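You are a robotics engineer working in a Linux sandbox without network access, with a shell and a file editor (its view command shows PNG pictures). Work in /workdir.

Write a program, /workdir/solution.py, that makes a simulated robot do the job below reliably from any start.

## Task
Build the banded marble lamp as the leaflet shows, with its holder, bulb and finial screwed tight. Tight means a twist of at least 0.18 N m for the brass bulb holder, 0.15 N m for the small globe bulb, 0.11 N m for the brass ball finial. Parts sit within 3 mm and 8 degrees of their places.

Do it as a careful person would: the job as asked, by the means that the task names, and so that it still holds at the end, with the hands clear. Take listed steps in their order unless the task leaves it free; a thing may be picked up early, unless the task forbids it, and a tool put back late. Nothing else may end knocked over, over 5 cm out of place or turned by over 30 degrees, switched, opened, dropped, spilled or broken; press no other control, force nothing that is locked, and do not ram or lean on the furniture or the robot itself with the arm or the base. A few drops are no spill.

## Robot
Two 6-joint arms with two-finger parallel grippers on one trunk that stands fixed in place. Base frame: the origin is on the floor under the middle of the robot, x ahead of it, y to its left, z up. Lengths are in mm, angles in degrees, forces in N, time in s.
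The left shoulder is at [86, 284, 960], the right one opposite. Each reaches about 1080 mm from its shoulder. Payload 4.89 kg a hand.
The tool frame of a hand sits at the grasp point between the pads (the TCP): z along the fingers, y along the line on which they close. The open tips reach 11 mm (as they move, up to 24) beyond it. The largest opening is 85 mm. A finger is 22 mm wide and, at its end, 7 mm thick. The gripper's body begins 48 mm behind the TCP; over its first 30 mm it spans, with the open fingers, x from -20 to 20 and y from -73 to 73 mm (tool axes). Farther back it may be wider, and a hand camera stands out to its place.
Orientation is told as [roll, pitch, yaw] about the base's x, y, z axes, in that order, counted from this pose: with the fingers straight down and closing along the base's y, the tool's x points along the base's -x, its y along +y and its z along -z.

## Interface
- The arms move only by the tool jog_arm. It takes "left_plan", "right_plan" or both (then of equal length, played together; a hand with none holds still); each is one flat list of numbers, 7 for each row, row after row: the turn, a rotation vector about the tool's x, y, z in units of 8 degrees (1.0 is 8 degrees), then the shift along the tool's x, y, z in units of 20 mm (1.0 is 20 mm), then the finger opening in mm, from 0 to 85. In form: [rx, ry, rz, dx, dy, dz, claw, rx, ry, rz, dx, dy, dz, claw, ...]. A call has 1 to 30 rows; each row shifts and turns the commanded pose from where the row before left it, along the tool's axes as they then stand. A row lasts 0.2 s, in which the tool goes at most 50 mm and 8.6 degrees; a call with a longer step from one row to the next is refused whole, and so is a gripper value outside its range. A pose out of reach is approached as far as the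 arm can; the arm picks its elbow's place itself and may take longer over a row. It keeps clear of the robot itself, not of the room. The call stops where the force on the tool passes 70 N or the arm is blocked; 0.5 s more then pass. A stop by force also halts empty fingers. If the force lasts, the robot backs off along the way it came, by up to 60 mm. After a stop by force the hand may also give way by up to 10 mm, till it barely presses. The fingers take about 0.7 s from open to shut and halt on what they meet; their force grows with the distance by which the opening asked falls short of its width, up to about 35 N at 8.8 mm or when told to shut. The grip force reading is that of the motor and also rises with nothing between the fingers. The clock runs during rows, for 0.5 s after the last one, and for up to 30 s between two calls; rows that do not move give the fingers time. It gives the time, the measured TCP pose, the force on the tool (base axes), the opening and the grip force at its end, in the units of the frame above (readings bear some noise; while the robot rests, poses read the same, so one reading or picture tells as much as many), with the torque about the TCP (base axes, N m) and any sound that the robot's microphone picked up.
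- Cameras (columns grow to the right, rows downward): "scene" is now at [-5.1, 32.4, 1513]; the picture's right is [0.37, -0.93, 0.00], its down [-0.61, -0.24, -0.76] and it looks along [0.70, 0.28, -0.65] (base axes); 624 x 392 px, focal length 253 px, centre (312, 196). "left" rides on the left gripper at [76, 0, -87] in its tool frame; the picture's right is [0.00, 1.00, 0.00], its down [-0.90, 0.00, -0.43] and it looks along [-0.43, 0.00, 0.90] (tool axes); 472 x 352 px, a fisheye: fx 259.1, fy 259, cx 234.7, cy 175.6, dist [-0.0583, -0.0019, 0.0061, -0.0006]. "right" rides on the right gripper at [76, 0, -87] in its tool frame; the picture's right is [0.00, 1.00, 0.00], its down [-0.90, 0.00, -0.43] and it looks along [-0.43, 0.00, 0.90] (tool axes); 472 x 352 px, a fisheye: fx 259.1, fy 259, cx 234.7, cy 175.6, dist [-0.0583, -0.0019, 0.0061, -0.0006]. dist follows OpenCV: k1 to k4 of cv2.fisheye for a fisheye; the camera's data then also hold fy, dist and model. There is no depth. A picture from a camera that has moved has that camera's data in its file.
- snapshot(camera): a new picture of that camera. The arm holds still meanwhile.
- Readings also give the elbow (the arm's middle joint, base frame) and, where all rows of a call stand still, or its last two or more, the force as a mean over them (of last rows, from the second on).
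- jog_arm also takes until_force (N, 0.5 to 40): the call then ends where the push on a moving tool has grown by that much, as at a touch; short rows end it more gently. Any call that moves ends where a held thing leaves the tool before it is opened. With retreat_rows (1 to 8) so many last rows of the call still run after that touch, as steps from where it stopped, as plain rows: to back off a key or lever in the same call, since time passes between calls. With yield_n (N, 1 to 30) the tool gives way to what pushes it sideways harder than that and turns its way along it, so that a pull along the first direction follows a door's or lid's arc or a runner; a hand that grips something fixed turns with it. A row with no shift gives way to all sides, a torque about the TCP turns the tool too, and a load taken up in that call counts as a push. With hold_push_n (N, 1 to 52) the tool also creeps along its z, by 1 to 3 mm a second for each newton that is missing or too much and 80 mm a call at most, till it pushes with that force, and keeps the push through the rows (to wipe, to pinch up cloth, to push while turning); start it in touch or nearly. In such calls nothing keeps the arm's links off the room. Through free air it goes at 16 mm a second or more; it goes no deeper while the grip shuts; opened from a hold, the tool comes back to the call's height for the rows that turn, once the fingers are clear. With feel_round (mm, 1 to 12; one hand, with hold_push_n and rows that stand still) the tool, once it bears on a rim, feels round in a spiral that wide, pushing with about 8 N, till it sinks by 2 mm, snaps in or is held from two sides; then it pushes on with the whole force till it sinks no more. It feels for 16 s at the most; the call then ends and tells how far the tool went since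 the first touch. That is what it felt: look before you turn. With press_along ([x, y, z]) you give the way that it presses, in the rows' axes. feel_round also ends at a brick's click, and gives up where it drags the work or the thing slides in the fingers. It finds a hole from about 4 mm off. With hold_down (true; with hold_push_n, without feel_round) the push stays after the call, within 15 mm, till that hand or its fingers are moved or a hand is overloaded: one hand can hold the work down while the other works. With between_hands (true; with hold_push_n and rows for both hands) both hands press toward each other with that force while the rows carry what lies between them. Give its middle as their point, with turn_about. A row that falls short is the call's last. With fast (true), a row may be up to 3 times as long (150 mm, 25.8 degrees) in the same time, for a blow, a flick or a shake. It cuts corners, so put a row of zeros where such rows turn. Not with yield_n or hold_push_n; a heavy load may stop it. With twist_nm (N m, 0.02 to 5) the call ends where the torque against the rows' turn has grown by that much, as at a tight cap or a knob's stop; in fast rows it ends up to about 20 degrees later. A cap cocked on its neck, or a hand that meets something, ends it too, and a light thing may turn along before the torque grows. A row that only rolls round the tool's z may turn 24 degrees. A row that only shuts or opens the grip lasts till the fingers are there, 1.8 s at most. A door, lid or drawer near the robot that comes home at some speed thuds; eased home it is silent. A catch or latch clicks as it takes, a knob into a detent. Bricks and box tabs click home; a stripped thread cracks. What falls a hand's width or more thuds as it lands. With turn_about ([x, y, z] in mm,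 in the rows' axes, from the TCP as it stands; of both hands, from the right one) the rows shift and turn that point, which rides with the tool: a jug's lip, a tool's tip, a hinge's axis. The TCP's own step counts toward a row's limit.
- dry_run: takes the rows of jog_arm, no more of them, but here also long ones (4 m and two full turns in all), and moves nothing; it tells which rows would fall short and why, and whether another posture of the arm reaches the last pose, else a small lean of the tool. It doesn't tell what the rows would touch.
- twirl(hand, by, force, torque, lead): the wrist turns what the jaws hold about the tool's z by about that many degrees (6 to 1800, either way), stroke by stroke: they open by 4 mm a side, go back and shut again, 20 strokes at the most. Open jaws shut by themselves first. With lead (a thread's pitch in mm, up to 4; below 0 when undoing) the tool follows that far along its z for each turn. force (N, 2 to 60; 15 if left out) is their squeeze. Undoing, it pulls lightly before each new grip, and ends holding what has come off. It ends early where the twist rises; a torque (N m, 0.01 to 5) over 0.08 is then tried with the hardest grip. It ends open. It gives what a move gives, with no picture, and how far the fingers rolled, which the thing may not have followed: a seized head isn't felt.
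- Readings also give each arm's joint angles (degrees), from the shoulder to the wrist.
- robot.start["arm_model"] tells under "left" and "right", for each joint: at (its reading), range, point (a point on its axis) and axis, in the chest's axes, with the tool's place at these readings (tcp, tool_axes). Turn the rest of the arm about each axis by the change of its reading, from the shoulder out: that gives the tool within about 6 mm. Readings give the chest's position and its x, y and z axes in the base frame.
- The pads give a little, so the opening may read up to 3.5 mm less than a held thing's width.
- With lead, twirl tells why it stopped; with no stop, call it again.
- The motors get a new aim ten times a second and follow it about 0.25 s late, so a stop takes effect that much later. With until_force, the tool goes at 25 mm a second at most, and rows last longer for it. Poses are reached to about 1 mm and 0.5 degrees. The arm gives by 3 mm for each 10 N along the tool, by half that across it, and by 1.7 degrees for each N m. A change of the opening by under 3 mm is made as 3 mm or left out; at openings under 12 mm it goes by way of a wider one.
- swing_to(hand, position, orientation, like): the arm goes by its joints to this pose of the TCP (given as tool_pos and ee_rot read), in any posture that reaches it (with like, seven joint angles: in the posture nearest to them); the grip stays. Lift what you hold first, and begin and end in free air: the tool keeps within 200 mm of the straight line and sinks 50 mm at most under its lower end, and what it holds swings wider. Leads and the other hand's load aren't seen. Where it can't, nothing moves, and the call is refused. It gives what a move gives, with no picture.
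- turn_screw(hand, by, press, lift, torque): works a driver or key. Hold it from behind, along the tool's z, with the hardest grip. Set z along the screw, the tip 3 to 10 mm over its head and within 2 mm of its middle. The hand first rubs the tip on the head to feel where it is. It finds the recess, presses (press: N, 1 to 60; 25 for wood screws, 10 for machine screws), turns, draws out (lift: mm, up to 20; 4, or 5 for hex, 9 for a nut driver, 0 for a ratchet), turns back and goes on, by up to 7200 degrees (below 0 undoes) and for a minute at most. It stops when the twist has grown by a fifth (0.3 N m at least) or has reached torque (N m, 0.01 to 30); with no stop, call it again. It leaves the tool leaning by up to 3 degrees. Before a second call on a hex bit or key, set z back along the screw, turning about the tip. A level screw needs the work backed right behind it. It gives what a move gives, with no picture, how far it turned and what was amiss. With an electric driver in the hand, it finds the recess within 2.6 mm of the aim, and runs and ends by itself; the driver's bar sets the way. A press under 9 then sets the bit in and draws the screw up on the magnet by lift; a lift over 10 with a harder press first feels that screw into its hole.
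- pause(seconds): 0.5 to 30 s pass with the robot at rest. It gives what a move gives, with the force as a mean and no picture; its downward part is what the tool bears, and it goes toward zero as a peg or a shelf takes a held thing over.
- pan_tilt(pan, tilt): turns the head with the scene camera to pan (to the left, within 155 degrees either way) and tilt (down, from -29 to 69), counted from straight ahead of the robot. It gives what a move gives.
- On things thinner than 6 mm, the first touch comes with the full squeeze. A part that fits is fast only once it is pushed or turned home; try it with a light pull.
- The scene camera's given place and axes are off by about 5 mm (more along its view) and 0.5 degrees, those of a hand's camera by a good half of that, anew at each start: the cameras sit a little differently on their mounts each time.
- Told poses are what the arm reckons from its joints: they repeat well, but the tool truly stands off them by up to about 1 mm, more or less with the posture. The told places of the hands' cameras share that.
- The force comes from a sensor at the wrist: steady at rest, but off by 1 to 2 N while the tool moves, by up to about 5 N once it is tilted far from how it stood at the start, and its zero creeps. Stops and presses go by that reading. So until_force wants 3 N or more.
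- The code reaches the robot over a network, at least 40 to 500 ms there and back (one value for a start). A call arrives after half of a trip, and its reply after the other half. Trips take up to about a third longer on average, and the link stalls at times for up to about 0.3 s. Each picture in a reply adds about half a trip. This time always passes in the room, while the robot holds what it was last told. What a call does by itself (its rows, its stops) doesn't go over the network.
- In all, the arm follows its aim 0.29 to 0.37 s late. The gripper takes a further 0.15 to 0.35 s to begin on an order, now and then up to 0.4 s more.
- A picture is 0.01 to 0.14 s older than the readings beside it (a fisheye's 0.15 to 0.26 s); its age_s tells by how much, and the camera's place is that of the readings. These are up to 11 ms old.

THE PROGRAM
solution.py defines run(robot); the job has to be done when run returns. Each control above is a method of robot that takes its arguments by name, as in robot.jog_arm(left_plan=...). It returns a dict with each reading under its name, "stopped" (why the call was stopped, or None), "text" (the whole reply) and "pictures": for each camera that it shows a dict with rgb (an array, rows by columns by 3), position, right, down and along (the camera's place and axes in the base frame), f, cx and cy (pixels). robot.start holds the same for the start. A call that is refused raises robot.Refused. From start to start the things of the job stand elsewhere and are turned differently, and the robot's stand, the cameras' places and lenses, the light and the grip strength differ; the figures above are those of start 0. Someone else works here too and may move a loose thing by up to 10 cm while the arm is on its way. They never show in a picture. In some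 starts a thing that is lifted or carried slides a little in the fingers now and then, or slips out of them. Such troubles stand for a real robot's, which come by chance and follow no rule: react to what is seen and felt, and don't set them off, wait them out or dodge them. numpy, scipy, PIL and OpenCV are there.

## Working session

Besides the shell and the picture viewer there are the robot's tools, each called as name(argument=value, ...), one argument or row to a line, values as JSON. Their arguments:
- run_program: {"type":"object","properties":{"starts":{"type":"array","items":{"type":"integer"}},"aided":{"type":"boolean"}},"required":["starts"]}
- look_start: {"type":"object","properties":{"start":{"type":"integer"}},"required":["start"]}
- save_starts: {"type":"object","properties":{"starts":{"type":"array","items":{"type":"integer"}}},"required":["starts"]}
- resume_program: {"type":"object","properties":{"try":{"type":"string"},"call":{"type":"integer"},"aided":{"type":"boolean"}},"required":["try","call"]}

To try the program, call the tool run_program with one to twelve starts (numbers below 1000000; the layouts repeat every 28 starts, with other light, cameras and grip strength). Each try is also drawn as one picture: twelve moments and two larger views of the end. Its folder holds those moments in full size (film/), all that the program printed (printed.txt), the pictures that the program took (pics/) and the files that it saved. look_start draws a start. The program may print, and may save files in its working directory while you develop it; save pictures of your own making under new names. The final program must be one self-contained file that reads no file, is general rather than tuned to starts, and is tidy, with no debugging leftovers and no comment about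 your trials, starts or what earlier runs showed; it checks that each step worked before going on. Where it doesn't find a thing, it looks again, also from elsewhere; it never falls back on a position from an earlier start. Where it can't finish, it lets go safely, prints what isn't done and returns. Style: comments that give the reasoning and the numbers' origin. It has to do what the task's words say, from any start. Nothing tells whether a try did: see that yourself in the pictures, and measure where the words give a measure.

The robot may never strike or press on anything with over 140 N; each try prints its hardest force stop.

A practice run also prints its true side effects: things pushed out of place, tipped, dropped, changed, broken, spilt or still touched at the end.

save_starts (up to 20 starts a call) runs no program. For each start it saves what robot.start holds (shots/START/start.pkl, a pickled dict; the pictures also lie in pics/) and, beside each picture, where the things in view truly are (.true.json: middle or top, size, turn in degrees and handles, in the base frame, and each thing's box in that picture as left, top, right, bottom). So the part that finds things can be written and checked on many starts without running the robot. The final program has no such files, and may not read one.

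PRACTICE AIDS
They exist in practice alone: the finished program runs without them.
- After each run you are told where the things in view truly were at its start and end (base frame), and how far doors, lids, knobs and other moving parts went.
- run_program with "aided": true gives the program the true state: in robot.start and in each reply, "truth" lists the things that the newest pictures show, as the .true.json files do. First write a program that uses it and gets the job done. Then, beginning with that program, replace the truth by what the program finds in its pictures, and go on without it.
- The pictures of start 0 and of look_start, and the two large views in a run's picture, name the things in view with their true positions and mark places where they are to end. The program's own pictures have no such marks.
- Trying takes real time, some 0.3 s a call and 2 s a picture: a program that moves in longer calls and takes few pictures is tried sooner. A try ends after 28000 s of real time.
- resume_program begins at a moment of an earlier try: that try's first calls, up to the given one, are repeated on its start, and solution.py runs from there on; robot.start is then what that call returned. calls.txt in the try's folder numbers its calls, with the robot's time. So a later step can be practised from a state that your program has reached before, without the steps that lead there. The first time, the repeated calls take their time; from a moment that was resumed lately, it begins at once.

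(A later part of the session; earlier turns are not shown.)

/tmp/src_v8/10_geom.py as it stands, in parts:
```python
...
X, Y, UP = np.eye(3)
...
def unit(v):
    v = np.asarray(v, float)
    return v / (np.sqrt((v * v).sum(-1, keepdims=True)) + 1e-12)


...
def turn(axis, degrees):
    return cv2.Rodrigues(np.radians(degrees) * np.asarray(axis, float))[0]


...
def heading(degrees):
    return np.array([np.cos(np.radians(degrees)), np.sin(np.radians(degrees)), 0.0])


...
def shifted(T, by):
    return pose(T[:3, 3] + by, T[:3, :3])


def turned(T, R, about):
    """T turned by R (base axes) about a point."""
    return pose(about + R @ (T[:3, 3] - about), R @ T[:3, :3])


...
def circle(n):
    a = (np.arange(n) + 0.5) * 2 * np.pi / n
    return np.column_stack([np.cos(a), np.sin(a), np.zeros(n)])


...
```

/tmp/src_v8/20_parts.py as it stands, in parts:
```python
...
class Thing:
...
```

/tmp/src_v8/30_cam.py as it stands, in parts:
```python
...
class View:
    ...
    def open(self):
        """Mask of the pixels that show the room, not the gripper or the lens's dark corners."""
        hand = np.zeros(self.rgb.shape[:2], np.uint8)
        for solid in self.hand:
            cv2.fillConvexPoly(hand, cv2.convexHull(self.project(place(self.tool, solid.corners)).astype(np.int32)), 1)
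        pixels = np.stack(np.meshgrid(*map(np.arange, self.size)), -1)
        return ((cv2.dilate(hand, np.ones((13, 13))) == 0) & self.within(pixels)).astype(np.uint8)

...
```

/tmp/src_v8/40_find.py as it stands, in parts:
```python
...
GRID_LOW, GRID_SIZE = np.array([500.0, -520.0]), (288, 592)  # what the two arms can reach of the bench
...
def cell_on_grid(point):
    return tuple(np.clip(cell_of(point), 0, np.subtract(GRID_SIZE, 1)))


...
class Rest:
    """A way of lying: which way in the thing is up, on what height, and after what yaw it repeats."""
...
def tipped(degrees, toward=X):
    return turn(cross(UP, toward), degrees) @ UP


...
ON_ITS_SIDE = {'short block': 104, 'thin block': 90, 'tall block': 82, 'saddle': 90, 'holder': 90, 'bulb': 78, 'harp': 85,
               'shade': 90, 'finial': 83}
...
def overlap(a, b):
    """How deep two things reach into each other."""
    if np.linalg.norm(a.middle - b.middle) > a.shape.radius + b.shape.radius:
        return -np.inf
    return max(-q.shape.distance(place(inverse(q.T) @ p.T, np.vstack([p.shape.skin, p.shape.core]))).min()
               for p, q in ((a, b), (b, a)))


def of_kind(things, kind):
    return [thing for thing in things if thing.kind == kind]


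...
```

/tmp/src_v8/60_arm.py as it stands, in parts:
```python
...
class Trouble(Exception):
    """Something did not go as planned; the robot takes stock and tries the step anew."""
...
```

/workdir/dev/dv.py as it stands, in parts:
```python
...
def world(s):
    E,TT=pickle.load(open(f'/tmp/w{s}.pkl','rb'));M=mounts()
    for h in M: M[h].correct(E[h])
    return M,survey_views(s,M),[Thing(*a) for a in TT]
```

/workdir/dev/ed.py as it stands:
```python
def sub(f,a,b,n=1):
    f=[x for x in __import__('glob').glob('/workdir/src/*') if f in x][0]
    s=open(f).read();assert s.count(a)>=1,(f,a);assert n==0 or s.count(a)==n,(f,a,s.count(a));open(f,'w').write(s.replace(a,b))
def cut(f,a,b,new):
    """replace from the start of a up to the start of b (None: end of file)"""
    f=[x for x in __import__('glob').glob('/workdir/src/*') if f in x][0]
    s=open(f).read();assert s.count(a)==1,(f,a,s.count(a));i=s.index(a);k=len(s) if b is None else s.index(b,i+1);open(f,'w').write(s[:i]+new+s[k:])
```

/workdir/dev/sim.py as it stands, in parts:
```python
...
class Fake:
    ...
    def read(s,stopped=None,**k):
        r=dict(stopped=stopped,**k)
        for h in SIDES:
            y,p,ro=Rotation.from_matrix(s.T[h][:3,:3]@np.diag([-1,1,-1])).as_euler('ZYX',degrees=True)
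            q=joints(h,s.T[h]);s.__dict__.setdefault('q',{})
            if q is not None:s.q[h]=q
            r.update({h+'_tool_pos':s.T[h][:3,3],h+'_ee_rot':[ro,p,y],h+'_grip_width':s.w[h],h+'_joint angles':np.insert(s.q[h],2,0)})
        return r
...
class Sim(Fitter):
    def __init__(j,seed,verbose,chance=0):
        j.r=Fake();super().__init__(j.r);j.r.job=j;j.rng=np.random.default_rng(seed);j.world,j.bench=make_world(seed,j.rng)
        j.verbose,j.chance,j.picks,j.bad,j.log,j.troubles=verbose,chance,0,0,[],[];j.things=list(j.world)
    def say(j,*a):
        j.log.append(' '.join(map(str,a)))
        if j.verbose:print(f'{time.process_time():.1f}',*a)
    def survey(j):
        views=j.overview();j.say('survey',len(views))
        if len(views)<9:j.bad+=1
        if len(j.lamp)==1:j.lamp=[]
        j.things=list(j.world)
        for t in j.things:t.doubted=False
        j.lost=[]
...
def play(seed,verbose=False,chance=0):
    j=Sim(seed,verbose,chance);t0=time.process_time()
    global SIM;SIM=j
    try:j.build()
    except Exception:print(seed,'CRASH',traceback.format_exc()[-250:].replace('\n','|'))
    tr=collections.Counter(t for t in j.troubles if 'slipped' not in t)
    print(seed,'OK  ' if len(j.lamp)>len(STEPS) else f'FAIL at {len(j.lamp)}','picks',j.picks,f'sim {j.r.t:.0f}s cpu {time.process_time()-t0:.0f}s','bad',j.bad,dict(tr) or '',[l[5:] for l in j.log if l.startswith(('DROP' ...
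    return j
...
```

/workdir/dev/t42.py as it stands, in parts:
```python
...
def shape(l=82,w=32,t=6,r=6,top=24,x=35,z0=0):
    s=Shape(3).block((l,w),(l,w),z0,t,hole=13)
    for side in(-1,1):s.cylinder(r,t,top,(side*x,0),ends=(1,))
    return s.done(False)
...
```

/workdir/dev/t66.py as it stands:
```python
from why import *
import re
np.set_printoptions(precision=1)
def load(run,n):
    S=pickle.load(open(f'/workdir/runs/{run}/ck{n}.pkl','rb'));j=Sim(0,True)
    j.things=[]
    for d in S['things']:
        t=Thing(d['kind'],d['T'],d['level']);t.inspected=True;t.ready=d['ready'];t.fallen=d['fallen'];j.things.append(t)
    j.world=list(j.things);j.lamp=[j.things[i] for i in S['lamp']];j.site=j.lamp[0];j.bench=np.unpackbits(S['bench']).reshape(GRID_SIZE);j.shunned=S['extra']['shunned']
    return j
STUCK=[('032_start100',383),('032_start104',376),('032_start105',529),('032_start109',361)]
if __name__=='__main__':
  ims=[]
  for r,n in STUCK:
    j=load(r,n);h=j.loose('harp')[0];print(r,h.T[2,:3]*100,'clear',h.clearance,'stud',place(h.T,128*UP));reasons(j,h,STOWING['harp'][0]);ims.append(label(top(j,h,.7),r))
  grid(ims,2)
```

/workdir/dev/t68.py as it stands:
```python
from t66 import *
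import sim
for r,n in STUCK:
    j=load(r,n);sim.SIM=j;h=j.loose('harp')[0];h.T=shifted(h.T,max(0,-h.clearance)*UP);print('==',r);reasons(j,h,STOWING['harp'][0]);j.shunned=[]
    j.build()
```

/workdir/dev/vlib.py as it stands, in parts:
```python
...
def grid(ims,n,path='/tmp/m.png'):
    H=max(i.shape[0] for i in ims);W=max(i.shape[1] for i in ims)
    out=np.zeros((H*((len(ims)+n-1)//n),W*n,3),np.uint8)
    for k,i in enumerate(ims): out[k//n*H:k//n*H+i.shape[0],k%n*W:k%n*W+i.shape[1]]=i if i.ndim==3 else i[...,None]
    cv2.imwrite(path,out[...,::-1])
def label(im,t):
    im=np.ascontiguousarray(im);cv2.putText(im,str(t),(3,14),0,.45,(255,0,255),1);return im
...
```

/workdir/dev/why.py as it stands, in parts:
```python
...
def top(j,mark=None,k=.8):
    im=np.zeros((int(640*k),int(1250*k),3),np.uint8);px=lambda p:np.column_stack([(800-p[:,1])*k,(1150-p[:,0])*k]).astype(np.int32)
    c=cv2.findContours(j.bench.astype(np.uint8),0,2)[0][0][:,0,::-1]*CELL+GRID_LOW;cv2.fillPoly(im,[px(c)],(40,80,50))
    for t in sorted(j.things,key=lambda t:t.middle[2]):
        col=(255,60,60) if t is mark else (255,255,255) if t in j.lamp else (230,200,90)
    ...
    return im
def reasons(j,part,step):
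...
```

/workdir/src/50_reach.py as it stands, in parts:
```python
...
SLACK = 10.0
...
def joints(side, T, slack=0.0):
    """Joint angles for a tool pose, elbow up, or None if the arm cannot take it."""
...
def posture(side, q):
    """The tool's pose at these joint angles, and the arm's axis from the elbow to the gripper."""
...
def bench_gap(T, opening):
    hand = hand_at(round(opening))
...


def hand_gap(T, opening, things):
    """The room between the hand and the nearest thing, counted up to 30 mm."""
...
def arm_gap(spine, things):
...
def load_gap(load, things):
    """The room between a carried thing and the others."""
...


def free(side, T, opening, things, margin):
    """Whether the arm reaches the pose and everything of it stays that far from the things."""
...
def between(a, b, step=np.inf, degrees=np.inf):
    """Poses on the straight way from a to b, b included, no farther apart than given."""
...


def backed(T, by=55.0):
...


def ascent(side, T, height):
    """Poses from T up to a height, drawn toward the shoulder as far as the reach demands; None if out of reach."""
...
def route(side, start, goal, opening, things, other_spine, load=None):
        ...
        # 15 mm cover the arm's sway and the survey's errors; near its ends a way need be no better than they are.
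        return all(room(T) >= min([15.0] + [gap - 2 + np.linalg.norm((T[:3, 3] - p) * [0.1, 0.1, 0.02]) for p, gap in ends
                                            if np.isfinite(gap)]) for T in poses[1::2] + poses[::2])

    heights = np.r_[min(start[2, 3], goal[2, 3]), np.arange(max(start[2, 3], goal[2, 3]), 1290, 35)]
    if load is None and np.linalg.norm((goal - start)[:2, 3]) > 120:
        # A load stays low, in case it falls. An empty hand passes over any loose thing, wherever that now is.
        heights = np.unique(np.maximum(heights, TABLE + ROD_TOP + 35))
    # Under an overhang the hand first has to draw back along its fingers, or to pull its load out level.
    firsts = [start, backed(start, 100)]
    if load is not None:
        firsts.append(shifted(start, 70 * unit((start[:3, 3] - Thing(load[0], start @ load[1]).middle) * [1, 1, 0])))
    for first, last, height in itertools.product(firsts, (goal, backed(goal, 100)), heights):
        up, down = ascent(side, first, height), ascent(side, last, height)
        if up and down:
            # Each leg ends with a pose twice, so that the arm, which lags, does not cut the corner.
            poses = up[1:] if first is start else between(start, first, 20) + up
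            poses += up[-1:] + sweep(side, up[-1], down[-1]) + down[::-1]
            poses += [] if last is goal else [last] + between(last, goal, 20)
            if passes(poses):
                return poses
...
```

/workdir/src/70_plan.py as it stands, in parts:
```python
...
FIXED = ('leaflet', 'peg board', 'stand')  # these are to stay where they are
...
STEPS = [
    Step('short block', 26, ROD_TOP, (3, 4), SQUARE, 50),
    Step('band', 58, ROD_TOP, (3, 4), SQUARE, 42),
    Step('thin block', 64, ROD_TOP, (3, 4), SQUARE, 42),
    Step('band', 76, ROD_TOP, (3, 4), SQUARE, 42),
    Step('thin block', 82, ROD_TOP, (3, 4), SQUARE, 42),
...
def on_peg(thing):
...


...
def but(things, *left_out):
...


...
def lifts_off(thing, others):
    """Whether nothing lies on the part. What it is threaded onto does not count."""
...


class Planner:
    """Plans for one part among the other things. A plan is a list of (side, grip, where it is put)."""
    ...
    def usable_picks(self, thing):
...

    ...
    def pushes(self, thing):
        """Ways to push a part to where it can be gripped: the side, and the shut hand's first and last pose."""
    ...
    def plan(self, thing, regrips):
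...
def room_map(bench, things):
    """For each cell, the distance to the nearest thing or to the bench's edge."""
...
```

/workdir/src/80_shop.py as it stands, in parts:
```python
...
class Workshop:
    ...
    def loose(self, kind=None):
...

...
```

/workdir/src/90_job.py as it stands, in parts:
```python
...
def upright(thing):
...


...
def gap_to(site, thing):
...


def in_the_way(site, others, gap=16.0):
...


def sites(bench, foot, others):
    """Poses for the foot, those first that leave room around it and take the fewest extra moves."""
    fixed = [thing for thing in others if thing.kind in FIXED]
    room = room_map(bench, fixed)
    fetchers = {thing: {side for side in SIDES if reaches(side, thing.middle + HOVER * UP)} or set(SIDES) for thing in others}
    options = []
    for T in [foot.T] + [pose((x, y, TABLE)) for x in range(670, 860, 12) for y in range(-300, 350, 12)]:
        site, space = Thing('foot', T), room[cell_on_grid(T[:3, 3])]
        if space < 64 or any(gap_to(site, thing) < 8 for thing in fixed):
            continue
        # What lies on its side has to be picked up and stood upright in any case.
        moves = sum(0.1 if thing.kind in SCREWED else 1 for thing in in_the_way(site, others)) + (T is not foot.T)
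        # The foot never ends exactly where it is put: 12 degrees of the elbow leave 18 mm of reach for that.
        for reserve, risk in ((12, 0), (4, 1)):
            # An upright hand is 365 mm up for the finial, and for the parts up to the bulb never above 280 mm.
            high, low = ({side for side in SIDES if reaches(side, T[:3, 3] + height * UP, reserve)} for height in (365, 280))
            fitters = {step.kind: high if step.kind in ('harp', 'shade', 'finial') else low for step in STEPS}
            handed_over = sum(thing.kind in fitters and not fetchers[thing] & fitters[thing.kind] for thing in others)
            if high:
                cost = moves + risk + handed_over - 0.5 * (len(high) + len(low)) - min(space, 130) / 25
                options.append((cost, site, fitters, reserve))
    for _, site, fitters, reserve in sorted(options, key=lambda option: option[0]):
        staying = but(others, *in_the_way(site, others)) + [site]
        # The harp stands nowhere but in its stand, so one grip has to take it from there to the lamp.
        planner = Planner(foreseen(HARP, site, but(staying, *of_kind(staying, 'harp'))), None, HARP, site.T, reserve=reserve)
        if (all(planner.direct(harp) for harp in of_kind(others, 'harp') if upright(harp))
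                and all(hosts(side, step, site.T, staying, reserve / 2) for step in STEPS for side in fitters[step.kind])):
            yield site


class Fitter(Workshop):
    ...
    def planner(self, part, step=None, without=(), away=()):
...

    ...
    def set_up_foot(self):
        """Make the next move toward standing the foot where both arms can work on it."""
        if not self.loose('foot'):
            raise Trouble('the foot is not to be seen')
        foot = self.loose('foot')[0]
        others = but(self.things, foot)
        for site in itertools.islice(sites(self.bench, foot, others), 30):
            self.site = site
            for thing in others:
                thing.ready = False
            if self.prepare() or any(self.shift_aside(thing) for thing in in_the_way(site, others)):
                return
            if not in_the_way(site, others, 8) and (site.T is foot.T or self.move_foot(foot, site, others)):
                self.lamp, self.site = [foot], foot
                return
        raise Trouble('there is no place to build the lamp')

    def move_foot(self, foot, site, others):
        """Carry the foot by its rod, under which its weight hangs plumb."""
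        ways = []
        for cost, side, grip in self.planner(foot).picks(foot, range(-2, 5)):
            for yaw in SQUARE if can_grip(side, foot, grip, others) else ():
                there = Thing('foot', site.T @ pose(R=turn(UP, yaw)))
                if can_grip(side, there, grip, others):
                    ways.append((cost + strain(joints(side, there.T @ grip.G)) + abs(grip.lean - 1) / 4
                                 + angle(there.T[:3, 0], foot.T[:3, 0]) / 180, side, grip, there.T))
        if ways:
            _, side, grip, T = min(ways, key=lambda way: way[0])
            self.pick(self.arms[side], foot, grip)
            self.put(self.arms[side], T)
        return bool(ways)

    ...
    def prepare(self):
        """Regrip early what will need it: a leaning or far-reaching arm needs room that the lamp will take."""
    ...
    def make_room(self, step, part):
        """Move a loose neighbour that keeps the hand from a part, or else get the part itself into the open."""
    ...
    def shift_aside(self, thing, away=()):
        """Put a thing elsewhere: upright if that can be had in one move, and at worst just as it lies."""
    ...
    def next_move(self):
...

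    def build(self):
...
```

```bash
cd /workdir/dev; cat > t69.py <<'EOF'
from t66 import *
import sim,dv
j=load('032_start105',529);sim.SIM=j;h=j.loose('harp')[0];h.T=shifted(h.T,max(0,-h.clearance)*UP);j.shunned=[]
R0=dv.route
def r2(side,start,goal,opening,things,other,load=None):
    w=R0(side,start,goal,opening,things,other,load)
    if w is None:
        def info(T):
            q=joints(side,T,SLACK)
            if q is None: return 'unreach'
            sp=posture(side,q)[1];c=Thing(load[0],T@load[1])
            return T[:3,3],q,round(bench_gap(T,opening)),round(hand_gap(T,opening,things)),round(arm_gap(sp,things)+10),[(t.kind,round(load_gap(c,[t]))) for t in things if load_gap(c,[t])<25],round(c.clearance)
        print('start',*info(start));print('goal',*info(goal))
        f=shifted(start, 70 * unit((start[:3, 3] - Thing(load[0], start @ load[1]).middle) * [1, 1, 0]))
        for T in between(start,f,20):print('out',*info(T))
        for T in (ascent(side,f,1000) or [])[::2]:print('up',*info(T))
        for T in (ascent(side,goal,1000) or [])[::2]:print('down',*info(T))
        raise SystemExit
    return w
dv.route=r2
j.build()
EOF
python3 t69.py 2>&1 | cut -c1-250
```

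```text
1.5 survey 13
2.2 pick harp left -7 [893.8 332.5 755.3]
2.3   put [760.  151.2 760.8] [-29.8  95.1  -8.4]
start [938.  378.8 821.8] [-6.9 67.9 29.5 93.7 86.9 39.3] 56 22 104 [('foot', 21), ('band', 20), ('thin block', 10), ('band', 7), ('thin block', 8), ('band', 8), ('tall block', 12)] 55
goal [660.6  69.3 821.8] [  20.6   38.1   88.8  129.4   94.2 -119.9] 56 30 176 [] 55
out [950.  391.5 821.8] [-7.6 71.6 22.  89.9 87.  38.6] 56 24 91 [] 55
out [962.1 404.2 821.8] [-8.3 77.5  9.9 83.6 87.  37.9] 56 12 79 [] 55
out u n r e a c h
out u n r e a c h
down [660.6  69.3 821.8] [  20.6   38.1   88.8  129.4   94.2 -119.9] 56 30 176 [] 55
down [660.6  69.3 861.4] [  20.6   35.1   87.2  124.7   94.2 -119.9] 96 30 216 [] 95
down [660.6  69.3 901. ] [  20.6   32.4   85.1  119.9   94.2 -119.9] 136 30 256 [] 134
down [660.6  69.3 940.6] [  20.6   30.1   82.3  114.9   94.2 -119.9] 175 30 295 [] 174
down [660.6  69.3 980.2] [  20.6   28.3   79.1  109.8   94.2 -119.9] 215 30 335 [] 213
```

```bash
cd /workdir; cat > /tmp/e1.py <<'EOF'
from ed import *
sub('50_reach.py', """    # Under an overhang the hand first has to draw back along its fingers, or to pull its load out level.
    firsts = [start, backed(start, 100)]
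    if load is not None:
        firsts.append(shifted(start, 70 * unit((start[:3, 3] - Thing(load[0], start @ load[1]).middle) * [1, 1, 0])))
""", """    # Under an overhang the hand first has to draw back along its fingers, or to pull its load out level.
    firsts = [start, backed(start, 100)] + [shifted(start, 70 * way) for way in circle(8) if load]
""")
EOF
PYTHONPATH=/workdir/dev python3 /tmp/e1.py; cd dev; timeout 500 python3 t68.py 2>&1 | cut -c1-220 | sed -n '/start105/,/start109/p'
```

```text
== 032_start105
    harp [893.8 332.5 755.3] up [-29.8  95.1  -8.4] lifts True {'l arm:foot': 2, 'l FREE lean 8 fit False': 1, 'l arm:bulb': 1, 'l FREE lean -7 fit False': 1, 'l hand:leaflet': 1, 'l hand:foot': 3, 'l FREE lean -8 fit Fa
7.3 survey 13
7.9 pick harp left -7 [893.8 332.5 755.3]
8.0   put [760.  151.2 760.8] [-29.8  95.1  -8.4]
9.8 pick harp left 4 [710.  110.  755.3]
9.8   mate harp 12.0
10.2 pick harp left 1 [ 655.  -125.6  817. ]
10.3   mate harp 150
10.8 pick shade left 1 [ 862.4 -111.4  794. ]
11.0   mate shade 166
19.8 TROUBLE no grip on the finial is free; looking again
20.4 survey 13
28.1 TROUBLE no grip on the finial is free; looking again
28.5 survey 13
34.8 TROUBLE no grip on the finial is free; looking again
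35.1 survey 13
42.7 TROUBLE no grip on the finial is free; looking again
== 032_start109
```

```bash
cd /workdir/dev; grep -n "finial" ../runs/032_start105/log.txt | grep -v SURVEY | cut -c1-200 | head -20; cat > t69.py <<'EOF'
from t66 import *
import sim,dv
j=load('032_start105',529);sim.SIM=j;h=j.loose('harp')[0];j.things.remove(h);j.shunned=[]
f=j.loose('finial')[0];print(f.ready,f.middle,f.T[2,:3]*100)
reasons(j,f,STEPS[-1])
pl=j.planner(f,STEPS[-1]);print([pl.plan(f,n) is not None for n in range(3)])
print([(s,(l-a)[:3,3]) for s,a,l in itertools.islice(j.planner(f).pushes(f),2)])
EOF
python3 t69.py 2>&1 | cut -c1-650
```

```text
False [920.6 227.5 752.2] [99.3  0.  12.2]
    finial [920.6 227.5 752.2] up [99.3  0.  12.2] lifts True {'l hand:foot': 20, 'l bench': 4}
[False, False, False]
[]
```

```bash
cd /workdir/dev; grep -E "PICK|PUT|TROUBLE|HUNT|PUSH|MATE" ../runs/032_start105/log.txt | cut -c1-170 | head -70; python3 - <<'EOF'
import pickle,glob,numpy as np
np.set_printoptions(precision=0,suppress=True)
ns=sorted(int(f.split('ck')[-1][:-4]) for f in glob.glob('/workdir/runs/032_start105/ck*'))
last=None
for n in ns:
    S=pickle.load(open(f'/workdir/runs/032_start105/ck{n}.pkl','rb'))
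    r=[(d['kind'],d['T'][:3,3].round().tolist(),d['ready']) for d in S['things'] if d['kind'] in('finial','foot')]
    if r!=last:print(n,len(S['lamp']),r)
    last=r
EOF
```

```text
[34 96s] PICK holder right lean None w 39.999999999959996 [788.5 158.1 754.7]
[38 114s] TROUBLE the foot has been moved
[68 178s] PICK holder right lean 9 w 30 [788.1 157.7 754.7]
[75 201s] PUT [758.3  43.8 753.9] [ 1. -0.  0.]
[83 218s] PICK holder left lean 4 w 30 [767.8  61.1 753.9]
[92 244s] PUT [750. -30. 740.] [0. 0. 1.]
[100 260s] PICK bulb right lean None w 71.35007818159802 [880.5 100.6 758.3]
[109 286s] PUT [ 748.1 -320.1  750.9] [1.  0.  0.2]
[117 306s] TROUBLE the bulb is not seen where it was
[147 370s] PICK bulb right lean -4 w 45 [ 739.  -284.6  758.3]
[154 393s] MATE bulb
[166 430s] PICK short block left lean 3 w 50.0 [848.8 361.  756. ]
[174 456s] TROUBLE the short block has slipped out
[204 517s] HUNTING short block
[211 540s] HUNT short block (array([850.6, 369.7, 756. ]), array([ 0., -0.,  1.]), np.float64(0.73), '')
[211 540s] PICK short block left lean 3 w 50.0 [850.6 369.7 756. ]
[218 568s] MATE short block
[228 585s] PICK band left lean 3 w 43 [672.  513.6 761. ]
[236 603s] MATE band
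[245 620s] PICK thin block left lean 3 w 40 [847.5 468.9 746. ]
[253 643s] MATE thin block
[265 677s] PICK band left lean 3 w 43 [670.6 588.5 761. ]
[272 693s] MATE band
[273 696s] TROUBLE the band has slipped out
[302 754s] HUNTING band
[309 777s] HUNT band (array([769.4, 415.2, 743. ]), array([ 0., -0.,  1.]), np.float64(0.83), '')
[309 777s] PICK band left lean 3 w 43 [672.9 438.9 761. ]
[316 796s] MATE band
[327 825s] PICK thin block left lean 3 w 40 [719.2 725.4 746. ]
[335 842s] MATE thin block
[346 864s] PICK band left lean 3 w 43 [769.4 415.2 743. ]
[354 883s] MATE band
[366 909s] PICK tall block left lean 3 w 50.0 [661.7 114.5 762. ]
[374 928s] MATE tall block
[384 947s] PICK saddle left lean 0 w 12 [763.2 564.8 751.7]
[391 963s] MATE saddle
[400 978s] PICK holder left lean 0 w 30 [750.3 -29.3 760. ]
[407 993s] MATE holder
[417 1116s] PICK bulb left lean 0 w 45 [658.5 -20.1 787.9]
[424 1132s] MATE bulb
[434 1236s] PICK harp left lean 1 w 21 [ 657.5 -126.3  817.3]
[441 1252s] MATE harp
[455 1279s] TROUBLE no harp is to be seen
[484 1343s] HUNTING harp
[491 1369s] HUNT harp (array([893.8, 332.4, 755.5]), array([-0.3,  1. , -0.1]), np.float64(0.73), '')
[496 1397s] TROUBLE no grip on the harp is free
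[524 1456s] HUNTING harp
[529 1478s] TROUBLE the left arm finds no free way
[529 1478s] HUNT harp (array([893.8, 332.5, 754.4]), array([-0.3,  1. , -0.1]), np.float64(0.76), '')
[534 1508s] TROUBLE no grip on the harp is free
[562 1567s] HUNTING harp
[567 1589s] TROUBLE the left arm finds no free way
[567 1589s] HUNT harp (array([893.6, 332.5, 754.7]), array([-0.3,  1. , -0.1]), np.float64(0.76), '')
[572 1616s] TROUBLE no grip on the harp is free
[600 1675s] HUNTING harp
[607 1703s] HUNT harp (array([893.4, 332.8, 757.2]), array([-0.2,  1. , -0.1]), np.float64(0.64), '')
[611 1725s] TROUBLE no grip on the harp is free
[638 1781s] HUNTING harp
[643 1803s] TROUBLE the left arm finds no free way
[643 1803s] HUNT harp (array([893.8, 332.4, 754.9]), array([-0.3,  1. , -0.1]), np.float64(0.75), '')
[648 1833s] TROUBLE no grip on the harp is free
[676 1892s] HUNTING harp
[681 1914s] TROUBLE the left arm finds no free way
[681 1914s] HUNT harp (array([893.6, 332.8, 754.9]), array([-0.3,  0.9, -0.1]), np.float64(0.76), '')
[686 1944s] TROUBLE no grip on the harp is free
[714 2003s] HUNTING harp
[721 2031s] HUNT harp (array([893.3, 333. , 757.1]), array([-0.2,  1. , -0.1]), np.float64(0.65), '')
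[725 2056s] TROUBLE no grip on the harp is free
0 0 []
28 0 [('foot', [784.0, 250.0, 740.0], False), ('finial', [935.0, 215.0, 750.0], False)]
68 0 [('finial', [935.0, 214.0, 750.0], False), ('foot', [839.0, 252.0, 740.0], False)]
147 0 [('finial', [936.0, 214.0, 750.0], False), ('foot', [840.0, 252.0, 740.0], False)]
211 1 [('finial', [935.0, 214.0, 750.0], False), ('foot', [839.0, 252.0, 740.0], False)]
245 3 [('finial', [935.0, 214.0, 750.0], False), ('foot', [840.0, 252.0, 740.0], False)]
309 4 [('foot', [839.0, 252.0, 740.0], False), ('finial', [935.0, 214.0, 750.0], False)]
327 5 [('foot', [842.0, 251.0, 740.0], False), ('finial', [935.0, 214.0, 750.0], False)]
384 8 [('foot', [843.0, 251.0, 740.0], False), ('finial', [935.0, 214.0, 750.0], False)]
417 10 [('foot', [842.0, 251.0, 740.0], False), ('finial', [935.0, 214.0, 750.0], False)]
434 11 [('foot', [843.0, 251.0, 740.0], False), ('finial', [935.0, 214.0, 750.0], False)]
455 11 [('foot', [842.0, 251.0, 740.0], False), ('finial', [935.0, 214.0, 750.0], False)]
```

```bash
cd /workdir; cat dev/simall.sh; cat > /tmp/e1.py <<'EOF'
from ed import *
sub('90_job.py', """def sites(bench, foot, others):""", '''def hemmed_in(site, others):
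    """The parts on which the foot would leave no grip free."""
    fixed = [thing for thing in others if thing.kind in FIXED]
    return [part for part in but(others, *fixed) if gap_to(site, part) < 60
            and not Planner(fixed + [site], None).usable_picks(part) and Planner(fixed, None).usable_picks(part)]


def sites(bench, foot, others):''')
sub('90_job.py', """            if self.prepare() or any(self.shift_aside(thing) for thing in in_the_way(site, others)):
                return
            if not in_the_way(site, others, 8) and (site.T is foot.T or self.move_foot(foot, site, others)):
""", """            hemmed = hemmed_in(site, others)
            if self.prepare() or any(self.shift_aside(thing) for thing in in_the_way(site, others) + hemmed):
                return
            if not hemmed + in_the_way(site, others, 8) and (site.T is foot.T or self.move_foot(foot, site, others)):
""")
EOF
PYTHONPATH=/workdir/dev python3 /tmp/e1.py; cd dev; cat > t70.py <<'EOF'
from why import *
import sim
def load0(run,n):
    S=pickle.load(open(f'/workdir/runs/{run}/ck{n}.pkl','rb'));j=Sim(0,True)
    j.things=[]
    for d in S['things']:
        t=Thing(d['kind'],d['T'],d['level']);t.inspected=True;t.fallen=d['fallen'];j.things.append(t)
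    j.world=list(j.things);j.bench=np.unpackbits(S['bench']).reshape(GRID_SIZE)
    return j
j=load0('032_start105',68);sim.SIM=j;j.build()
EOF
python3 t70.py 2>&1 | cut -c1-150 | grep -v "mate" | head -50
```

```text
#!/bin/bash
# simall.sh from to [opts]
cd /workdir/dev; export OMP_NUM_THREADS=1 OPENBLAS_NUM_THREADS=1; a=$1; b=$2; shift 2
timeout 570 python3 sim.py "$@" $(seq $a 2 $b) > /tmp/a.txt 2>&1 & timeout 570 python3 sim.py "$@" $(seq $((a+1)) 2 $b) > /tmp/b.txt 2>&1; wait
sort -n /tmp/a.txt /tmp/b.txt > /tmp/all.txt
grep -v "OK .*bad 0  " /tmp/all.txt | grep -v "OK .*bad 0 $" | cut -c1-260 | head -40
awk '/OK/{n++;p+=$4;c+=$8;if($8+0>m)m=$8+0} END{print n" of "NR" ok, picks "p/n", cpu "c/n" max "m}' /tmp/all.txt
1.5 survey 13
7.8 pick holder right 9 [788. 158. 755.]
7.8   put [758.  44. 754.] [100.  -0.   0.]
11.6 pick holder left 4 [770.  60. 754.]
11.7   put [750. -30. 740.] [  0.   0. 100.]
14.4 pick bulb right None [881. 101. 758.]
14.5   put [ 748. -320.  751.] [98.  0. 21.]
16.8 pick bulb right -4 [ 730. -290.  758.]
22.3 pick foot left 1 [839. 252. 821.]
22.4   put [766. 120. 740.] [  0.   0. 100.]
23.8 pick finial left 4 [920. 227. 752.]
23.9   put [ 670. -250.  740.] [  0.   0. 100.]
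24.4 pick short block left 3 [848. 361. 756.]
24.5 pick band left 3 [672. 514. 761.]
24.7 pick thin block left 3 [847. 469. 746.]
24.9 pick band left 3 [670. 589. 761.]
25.0 pick thin block left 3 [719. 726. 746.]
25.1 pick band left 3 [673. 439. 761.]
25.3 pick tall block left 3 [662. 114. 762.]
25.5 pick saddle left 0 [763. 565. 752.]
25.9 pick holder left 0 [750. -30. 760.]
26.5 pick bulb left 0 [661. -23. 788.]
26.7 pick harp left 0 [ 656. -128.  818.]
27.1 pick shade left 0 [ 862. -111.  794.]
27.5 pick finial left 0 [ 670. -250.  760.]
```

```bash
cd /workdir/runs; for r in 026 027 030 031 032; do for d in ${r}_start*; do grep -E "TROUBLE.*(moved|not seen where|met something at)" $d/log.txt | head -2 | sed "s/^/$d /" | cut -c1-100; done; done | awk '{$4="";print}' | cut -c1-90 | head -70
```

```text
026_start54 [295 962s]  the harp is not seen where it was
026_start56 [106 302s]  the foot is not seen where it was
026_start57 [320 1012s]  the harp is not seen where it was
026_start58 [80 246s]  the finial is not seen where it was
026_start59 [70 210s]  the shade has been moved
026_start60 [72 242s]  the finial is not seen where it was
026_start63 [33 105s]  the holder is not seen where it was
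027_start64 [107 307s]  the foot is not seen where it was
027_start67 [73 221s]  the bulb has been moved
027_start67 [302 798s]  the tall block is not seen where it was
027_start68 [188 521s]  the foot is not seen where it was
027_start68 [1299 3545s]  the band is not seen where it was
027_start70 [254 721s]  the harp has been moved
027_start73 [363 952s]  the holder is not seen where it was
027_start73 [475 1306s]  the holder is not seen where it was
030_start76 [396 1060s]  the foot is not seen where it was
030_start76 [443 1174s]  the foot is not seen where it was
030_start87 [228 594s]  the tall block is not seen where it was
031_start76 [92 245s]  the foot is not seen where it was
031_start77 [207 588s]  the thin block is not seen where it was
031_start95 [73 217s]  the bulb has been moved
031_start95 [119 342s]  the bulb is not seen where it was
031_start96 [357 1060s]  the finial is not seen where it was
032_start102 [54 164s]  the tall block has been moved
032_start104 [322 1010s]  the harp is not seen where it was
032_start104 [636 1899s]  the fingers met something at the harp
032_start105 [38 114s]  the foot has been moved
032_start105 [117 306s]  the bulb is not seen where it was
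```

```bash
cd /workdir/dev; python3 - <<'EOF'
s=open('sim.py').read()
s=s.replace("""        j.verbose,j.chance,j.picks""","""        if seed>=1000: j.jumble()
        j.verbose,j.chance,j.picks""")
s=s.replace("""    def say(j,*a):""","""    def jumble(j):
        \"\"\"move the foot (even thousands) or some part (odd) to where it is cramped\"\"\"
        edge=room_map(j.bench,[]);opts=[t for t in j.world if t.kind not in FIXED+('harp',) and not on_peg(t) and lifts_off(t,but(j.world,t))]
        for t in [of_kind(j.world,'foot')[0] if j.rng.random()<.5 else opts[j.rng.integers(len(opts))]]:
            C=[]
            for k in range(60):
                rest=Rest(t.kind,UP if upright(t) else tipped(ON_ITS_SIDE.get(t.kind,0)),360).T
                c=Thing(t.kind,shifted(turned(rest,turn(UP,j.rng.uniform(0,360)),np.zeros(3)),t.middle*[1,1,0]+heading(j.rng.uniform(0,360))*j.rng.uniform(30,100)))
                o=max(overlap(c,x) for x in j.world if x is not t)
                if o<-3 and edge[cell_on_grid(c.middle)]>min(c.shape.radius*.8,60):C.append((o,k,c))
            if C:j.world[j.world.index(t)]=max(C[:4])[2];j.moved=t.kind
    def say(j,*a):""")
s=s.replace("""'bad',j.bad,dict(tr) or ''""","""'bad',j.bad,dict(tr) or ''""")
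open('sim.py','w').write(s)
EOF
./simall.sh 1008 1035
```

```text
25 of 25 ok, picks 18.4, cpu 25.76 max 44
```

```bash
cd /workdir/dev; cut -c1-60 /tmp/all.txt | awk '{printf "%s ", $1}'; echo; uptime; ps aux --sort=-%cpu | head -4 | cut -c1-150
```

```text
1008 1009 1010 1011 1012 1013 1014 1015 1016 1017 1018 1019 1020 1021 1022 1023 1024 1025 1026 1027 1028 1029 1030 1032 1034 
 11:20:49 up 16:53,  0 users,  load average: 0.94, 1.22, 0.99
USER       PID %CPU %MEM    VSZ   RSS TTY      STAT START   TIME COMMAND
root      9420  0.7  0.0      0     0 ?        I    07:05   1:52 [kdamond.0]
root         1  0.2  0.3  64104 13072 ?        S<Ll Dec25   2:35 /process_api --firecracker-init --addr 0.0.0.0:2024 --max-ws-buffer-size 32768 --bloc
```

```bash
cd /workdir/dev; export OMP_NUM_THREADS=1 OPENBLAS_NUM_THREADS=1; (timeout 200 python3 sim.py 1033 1035 > /tmp/c.txt 2>&1 &); timeout 200 python3 -u sim.py -v 1031 2>&1 | grep -v mate | cut -c1-150 | head -40; cat /tmp/c.txt
```

```text
1.2 survey 13
3.8 pick short block left -2 [992. 283. 756.]
3.9   put [ 780. -280.  740.] [  0.   0. 100.]
6.6 pick thin block left 0 [883. 231. 746.]
6.6   put [700. -30. 740.] [  0.   0. 100.]
13.4 pick holder right 8 [749. 191. 755.]
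13.5   put [ 712. -388.  754.] [100.   0.   0.]
17.8 pick holder right 4 [ 730. -380.  754.]
17.8   put [ 710. -210.  740.] [  0.   0. 100.]
23.4 pick finial left None [1028.  140.  752.]
23.5   put [792. 409. 750.] [99.  0. 12.]
28.3 pick finial left 4 [810. 400. 752.]
28.4   put [810. 400. 740.] [  0.   0. 100.]
38.6 pick shade right 3 [1018.  -68.  794.]
38.7   put [ 860. -180.  740.] [  0.   0. 100.]
106.0 TROUBLE there is no place to build the lamp; looking again
106.3 survey 13
174.2 TROUBLE there is no place to build the lamp; looking again
174.5 survey 13
1033 OK   picks 17 sim 958s cpu 25s bad 0  
1035 OK   picks 19 sim 1021s cpu 36s bad 0  
```

```bash
cd /workdir/dev; export OMP_NUM_THREADS=1 OPENBLAS_NUM_THREADS=1; cat > t71.py <<'EOF'
from why import *
import sim,dv
j=Sim(1031,False);sim.SIM=j;j.survey()
for i in range(7): j.next_move()
print(j.log[-2:],j.moved)
foot=j.loose('foot')[0];others=but(j.things,foot)
pickle.dump([(t.kind,t.T,t.level) for t in j.things],open('/tmp/w1031.pkl','wb'))
for site in itertools.islice(sites(j.bench,foot,others),5):
    print(site.middle,site.T is foot.T,[t.kind for t in hemmed_in(site,others)],[t.kind for t in in_the_way(site,others)],[t.kind for t in in_the_way(site,others,8)])
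reasons(j,foot,STEPS[0])
grid([label(top(j,foot,.9),'1031')],1)
EOF
timeout 300 python3 t71.py 2>&1 | cut -c1-500
```

```text
['pick shade right 3 [1018.  -68.  794.]', '  put [ 860. -180.  740.] [  0.   0. 100.]'] bulb
[790. 168. 822.] False ['bulb'] ['bulb'] ['bulb']
[802. 168. 822.] False ['bulb'] ['bulb'] ['bulb']
[814. 168. 822.] False ['bulb'] ['bulb'] ['bulb']
[814. 180. 822.] False ['bulb'] ['bulb'] ['bulb']
[802. 180. 822.] False ['bulb'] ['bulb'] ['bulb']
    foot [878. 119. 821.] up [  0.  -0. 100.] lifts True {'l FREE lean 1 fit False': 1, 'l FREE lean 2 fit False': 1, 'l FREE lean 3 fit True': 1, 'r FREE lean 3 fit True': 2, 'r FREE lean 4 fit True': 2, 'l FREE lean 0 fit False': 3, 'l FREE lean 4 fit True': 1, 'l FREE lean -4 fit False': 2, 'l FREE lean -3 fit False': 2, 'l FREE lean -2 fit False': 2, 'l FREE lean -1 fit False': 2, 'r FREE lean -3 fit False': 2, 'r FREE lean 2 fit False': 1, 'r FREE lean -4 fit False': 2, 'l FREE lean -5 fit 
```

View /tmp/m.png

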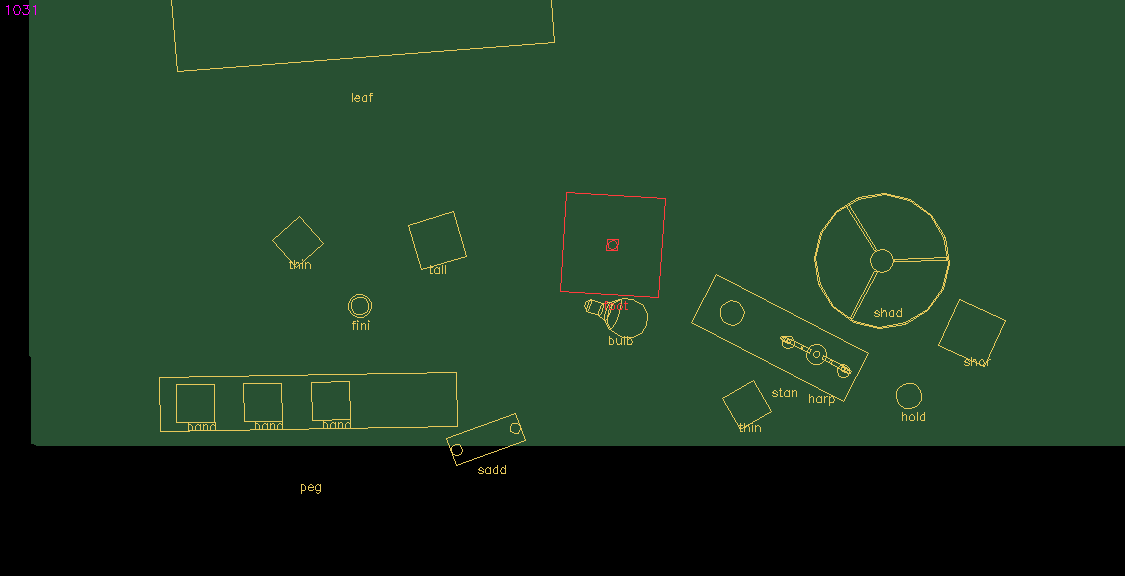

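```bash
cd /workdir; cat > /tmp/e1.py <<'EOF'
from ed import *
cut('90_job.py', """        others = but(self.things, foot)
        for site in itertools""", """    def move_foot(""", """        others, stuck = but(self.things, foot), []
        for site in itertools.islice(sites(self.bench, foot, others), 30):
            self.site = site
            for thing in others:
                thing.ready = False
            hemmed = hemmed_in(site, others)
            blocking = in_the_way(site, others) + hemmed
            if self.prepare() or any(self.shift_aside(part) for part in blocking):
                return
            if not hemmed + in_the_way(site, others, 8) and (site.T is foot.T or self.move_foot(foot, site, others)):
                self.lamp, self.site = [foot], foot
                return
            stuck += blocking
        if not stuck:
            raise Trouble('there is no place to build the lamp')
        self.make_room(of_kind(STEPS, stuck[0].kind)[0], stuck[0])

""")
EOF
PYTHONPATH=/workdir/dev python3 /tmp/e1.py; cd dev;  export OMP_NUM_THREADS=1 OPENBLAS_NUM_THREADS=1; (timeout 500 python3 sim.py $(seq 1036 1049) > /tmp/c.txt 2>&1 &); timeout 300 python3 -u sim.py -v 1031 2>&1 | grep -v mate | cut -c1-150 | tail -n +15 | head -12; timeout 280 python3 sim.py $(seq 1050 1057); cat /tmp/c.txt
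```

```text
38.5   put [ 860. -180.  740.] [  0.   0. 100.]
110.7 pick foot right 3 [878. 119. 821.]
110.8   put [ 880. -370.  740.] [  0.   0. 100.]
113.6 pick bulb left -3 [800. 115. 758.]
117.2 pick foot right 2 [ 880. -370.  822.]
117.3   put [790. 168. 740.] [  0.   0. 100.]
117.5 pick short block right 3 [ 780. -280.  756.]
117.6 pick band left 3 [702. 583. 761.]
117.8 pick thin block left 3 [881. 469. 746.]
117.9 pick band left 3 [703. 508. 761.]
118.1 pick thin block left 3 [700. -30. 746.]
118.3 pick band left 3 [704. 433. 761.]
1050 OK   picks 17 sim 942s cpu 17s bad 0  
1051 OK   picks 18 sim 980s cpu 39s bad 0  
1052 OK   picks 19 sim 990s cpu 24s bad 0  
1053 OK   picks 18 sim 970s cpu 23s bad 0  
1054 OK   picks 21 sim 1110s cpu 22s bad 0  
1055 OK   picks 17 sim 940s cpu 17s bad 0  
1056 OK   picks 18 sim 975s cpu 25s bad 0  
1057 OK   picks 19 sim 1028s cpu 27s bad 0  
1036 OK   picks 17 sim 977s cpu 18s bad 0  
1037 OK   picks 19 sim 1011s cpu 18s bad 0  
1038 OK   picks 19 sim 992s cpu 23s bad 0  
1039 OK   picks 19 sim 997s cpu 28s bad 0  
1040 OK   picks 19 sim 1047s cpu 21s bad 0  
1041 OK   picks 17 sim 937s cpu 14s bad 0  
1042 OK   picks 20 sim 1074s cpu 25s bad 0  
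1043 OK   picks 17 sim 938s cpu 19s bad 0  
1044 OK   picks 19 sim 1004s cpu 90s bad 0  
1045 OK   picks 19 sim 1015s cpu 20s bad 0  
1046 OK   picks 19 sim 1022s cpu 32s bad 0  
```

```bash
cd /workdir/runs; cat /tmp/c.txt | tail -3; ls 032_start108 | grep -v "^ck" ; ls | tail -15 | tr '\n' ' '; for s in 98 99 101 102 103 106 107 108; do echo "== $s"; grep -E "PLUMB" -A0 032_start$s/log.txt | cut -c1-100;  sed -n '/PLUMB /,$p' 032_start$s/log.txt | grep -E "confirm" | cut -c1-140; done
```

```text
1044 OK   picks 19 sim 1004s cpu 90s bad 0  
1045 OK   picks 19 sim 1015s cpu 20s bad 0  
1046 OK   picks 19 sim 1022s cpu 32s bad 0  
calls.txt
film
film.png
log.txt
looks.pkl
pics
printed.txt
solution.py
031_start95 031_start96 031_start97 032_start100 032_start101 032_start102 032_start103 032_start104 032_start105 032_start106 032_start107 032_start108 032_start109 032_start98 032_start99 == 98
[343 1199s] PLUMB [-0.3 -0.2]
--
[350 1213s] PLUMBED [-0.8 -0.5]
[350 1213s]   confirm foot 14 moved [ 0.5 -0.1  0. ] [ 0. -0. -0.] sup 0.73  
== 99
[406 1421s] PLUMB [-0.3 -2.5]
--
[413 1436s] PLUMBED [-0.3 -1.2]
[413 1436s]   confirm foot 14 moved [ 0.7 -0.1 -0. ] [-0.   0.  -1.8] sup 0.6  
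== 101
[457 1469s] PLUMB [ 0.6 -0.7]
--
[478 1509s] PLUMBED [ 0.4 -2.5]
[464 1483s]   confirm foot 14 moved [ 0.7  0.2 -0. ] [0.  0.  0.8] sup 0.73  
[471 1496s]   confirm foot 14 moved [ 0.2 -0.3 -0. ] [0. 0. 0.] sup 0.72  
[478 1509s]   confirm foot 14 moved [-0.4  0.3  0. ] [0. 0. 0.] sup 0.73  
== 102
[512 1686s] PLUMB [ 0.  -0.2]
--
[519 1700s] PLUMBED [ 0.1 -0.6]
[519 1700s]   confirm foot 14 moved [-0.9 -0.   0. ] [ 0.   0.  -0.8] sup 0.68  
== 103
[402 1340s] PLUMB [ 0.  -2.3]
--
[409 1352s] PLUMBED [-0.3 -1.5]
[409 1352s]   confirm foot 14 moved [ 0.1  1.2 -0. ] [-0.  0. -0.] sup 0.52  
== 106
[341 1137s] PLUMB [-0.3  0.7]
--
[348 1150s] PLUMBED [-0.4  0.3]
[348 1150s]   confirm foot 14 moved [-0.1 -0.1  0. ] [ 0.  -0.  -0.1] sup 0.69  
== 107
[385 1388s] PLUMB [-0.5 -0.5]
--
[392 1403s] PLUMBED [-0.5 -0.1]
[392 1403s]   confirm foot 14 moved [ 0.5 -0.   0. ] [-0.  -0.  -0.1] sup 0.72  
== 108
[405 1382s] PLUMB [-2.4  0.1]
--
[426 1425s] PLUMBED [-2.   0.1]
[412 1398s]   confirm foot 14 moved [-0.6  0.3  0. ] [ 0.   0.  -0.1] sup 0.53  
[419 1412s]   confirm foot 14 moved [-0.3  0.4  0. ] [ 0.  0. -0.] sup 0.54  
[426 1425s]   confirm foot 14 moved [-0.2 -0.4  0. ] [ 0.   0.  -0.3] sup 0.52  
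```

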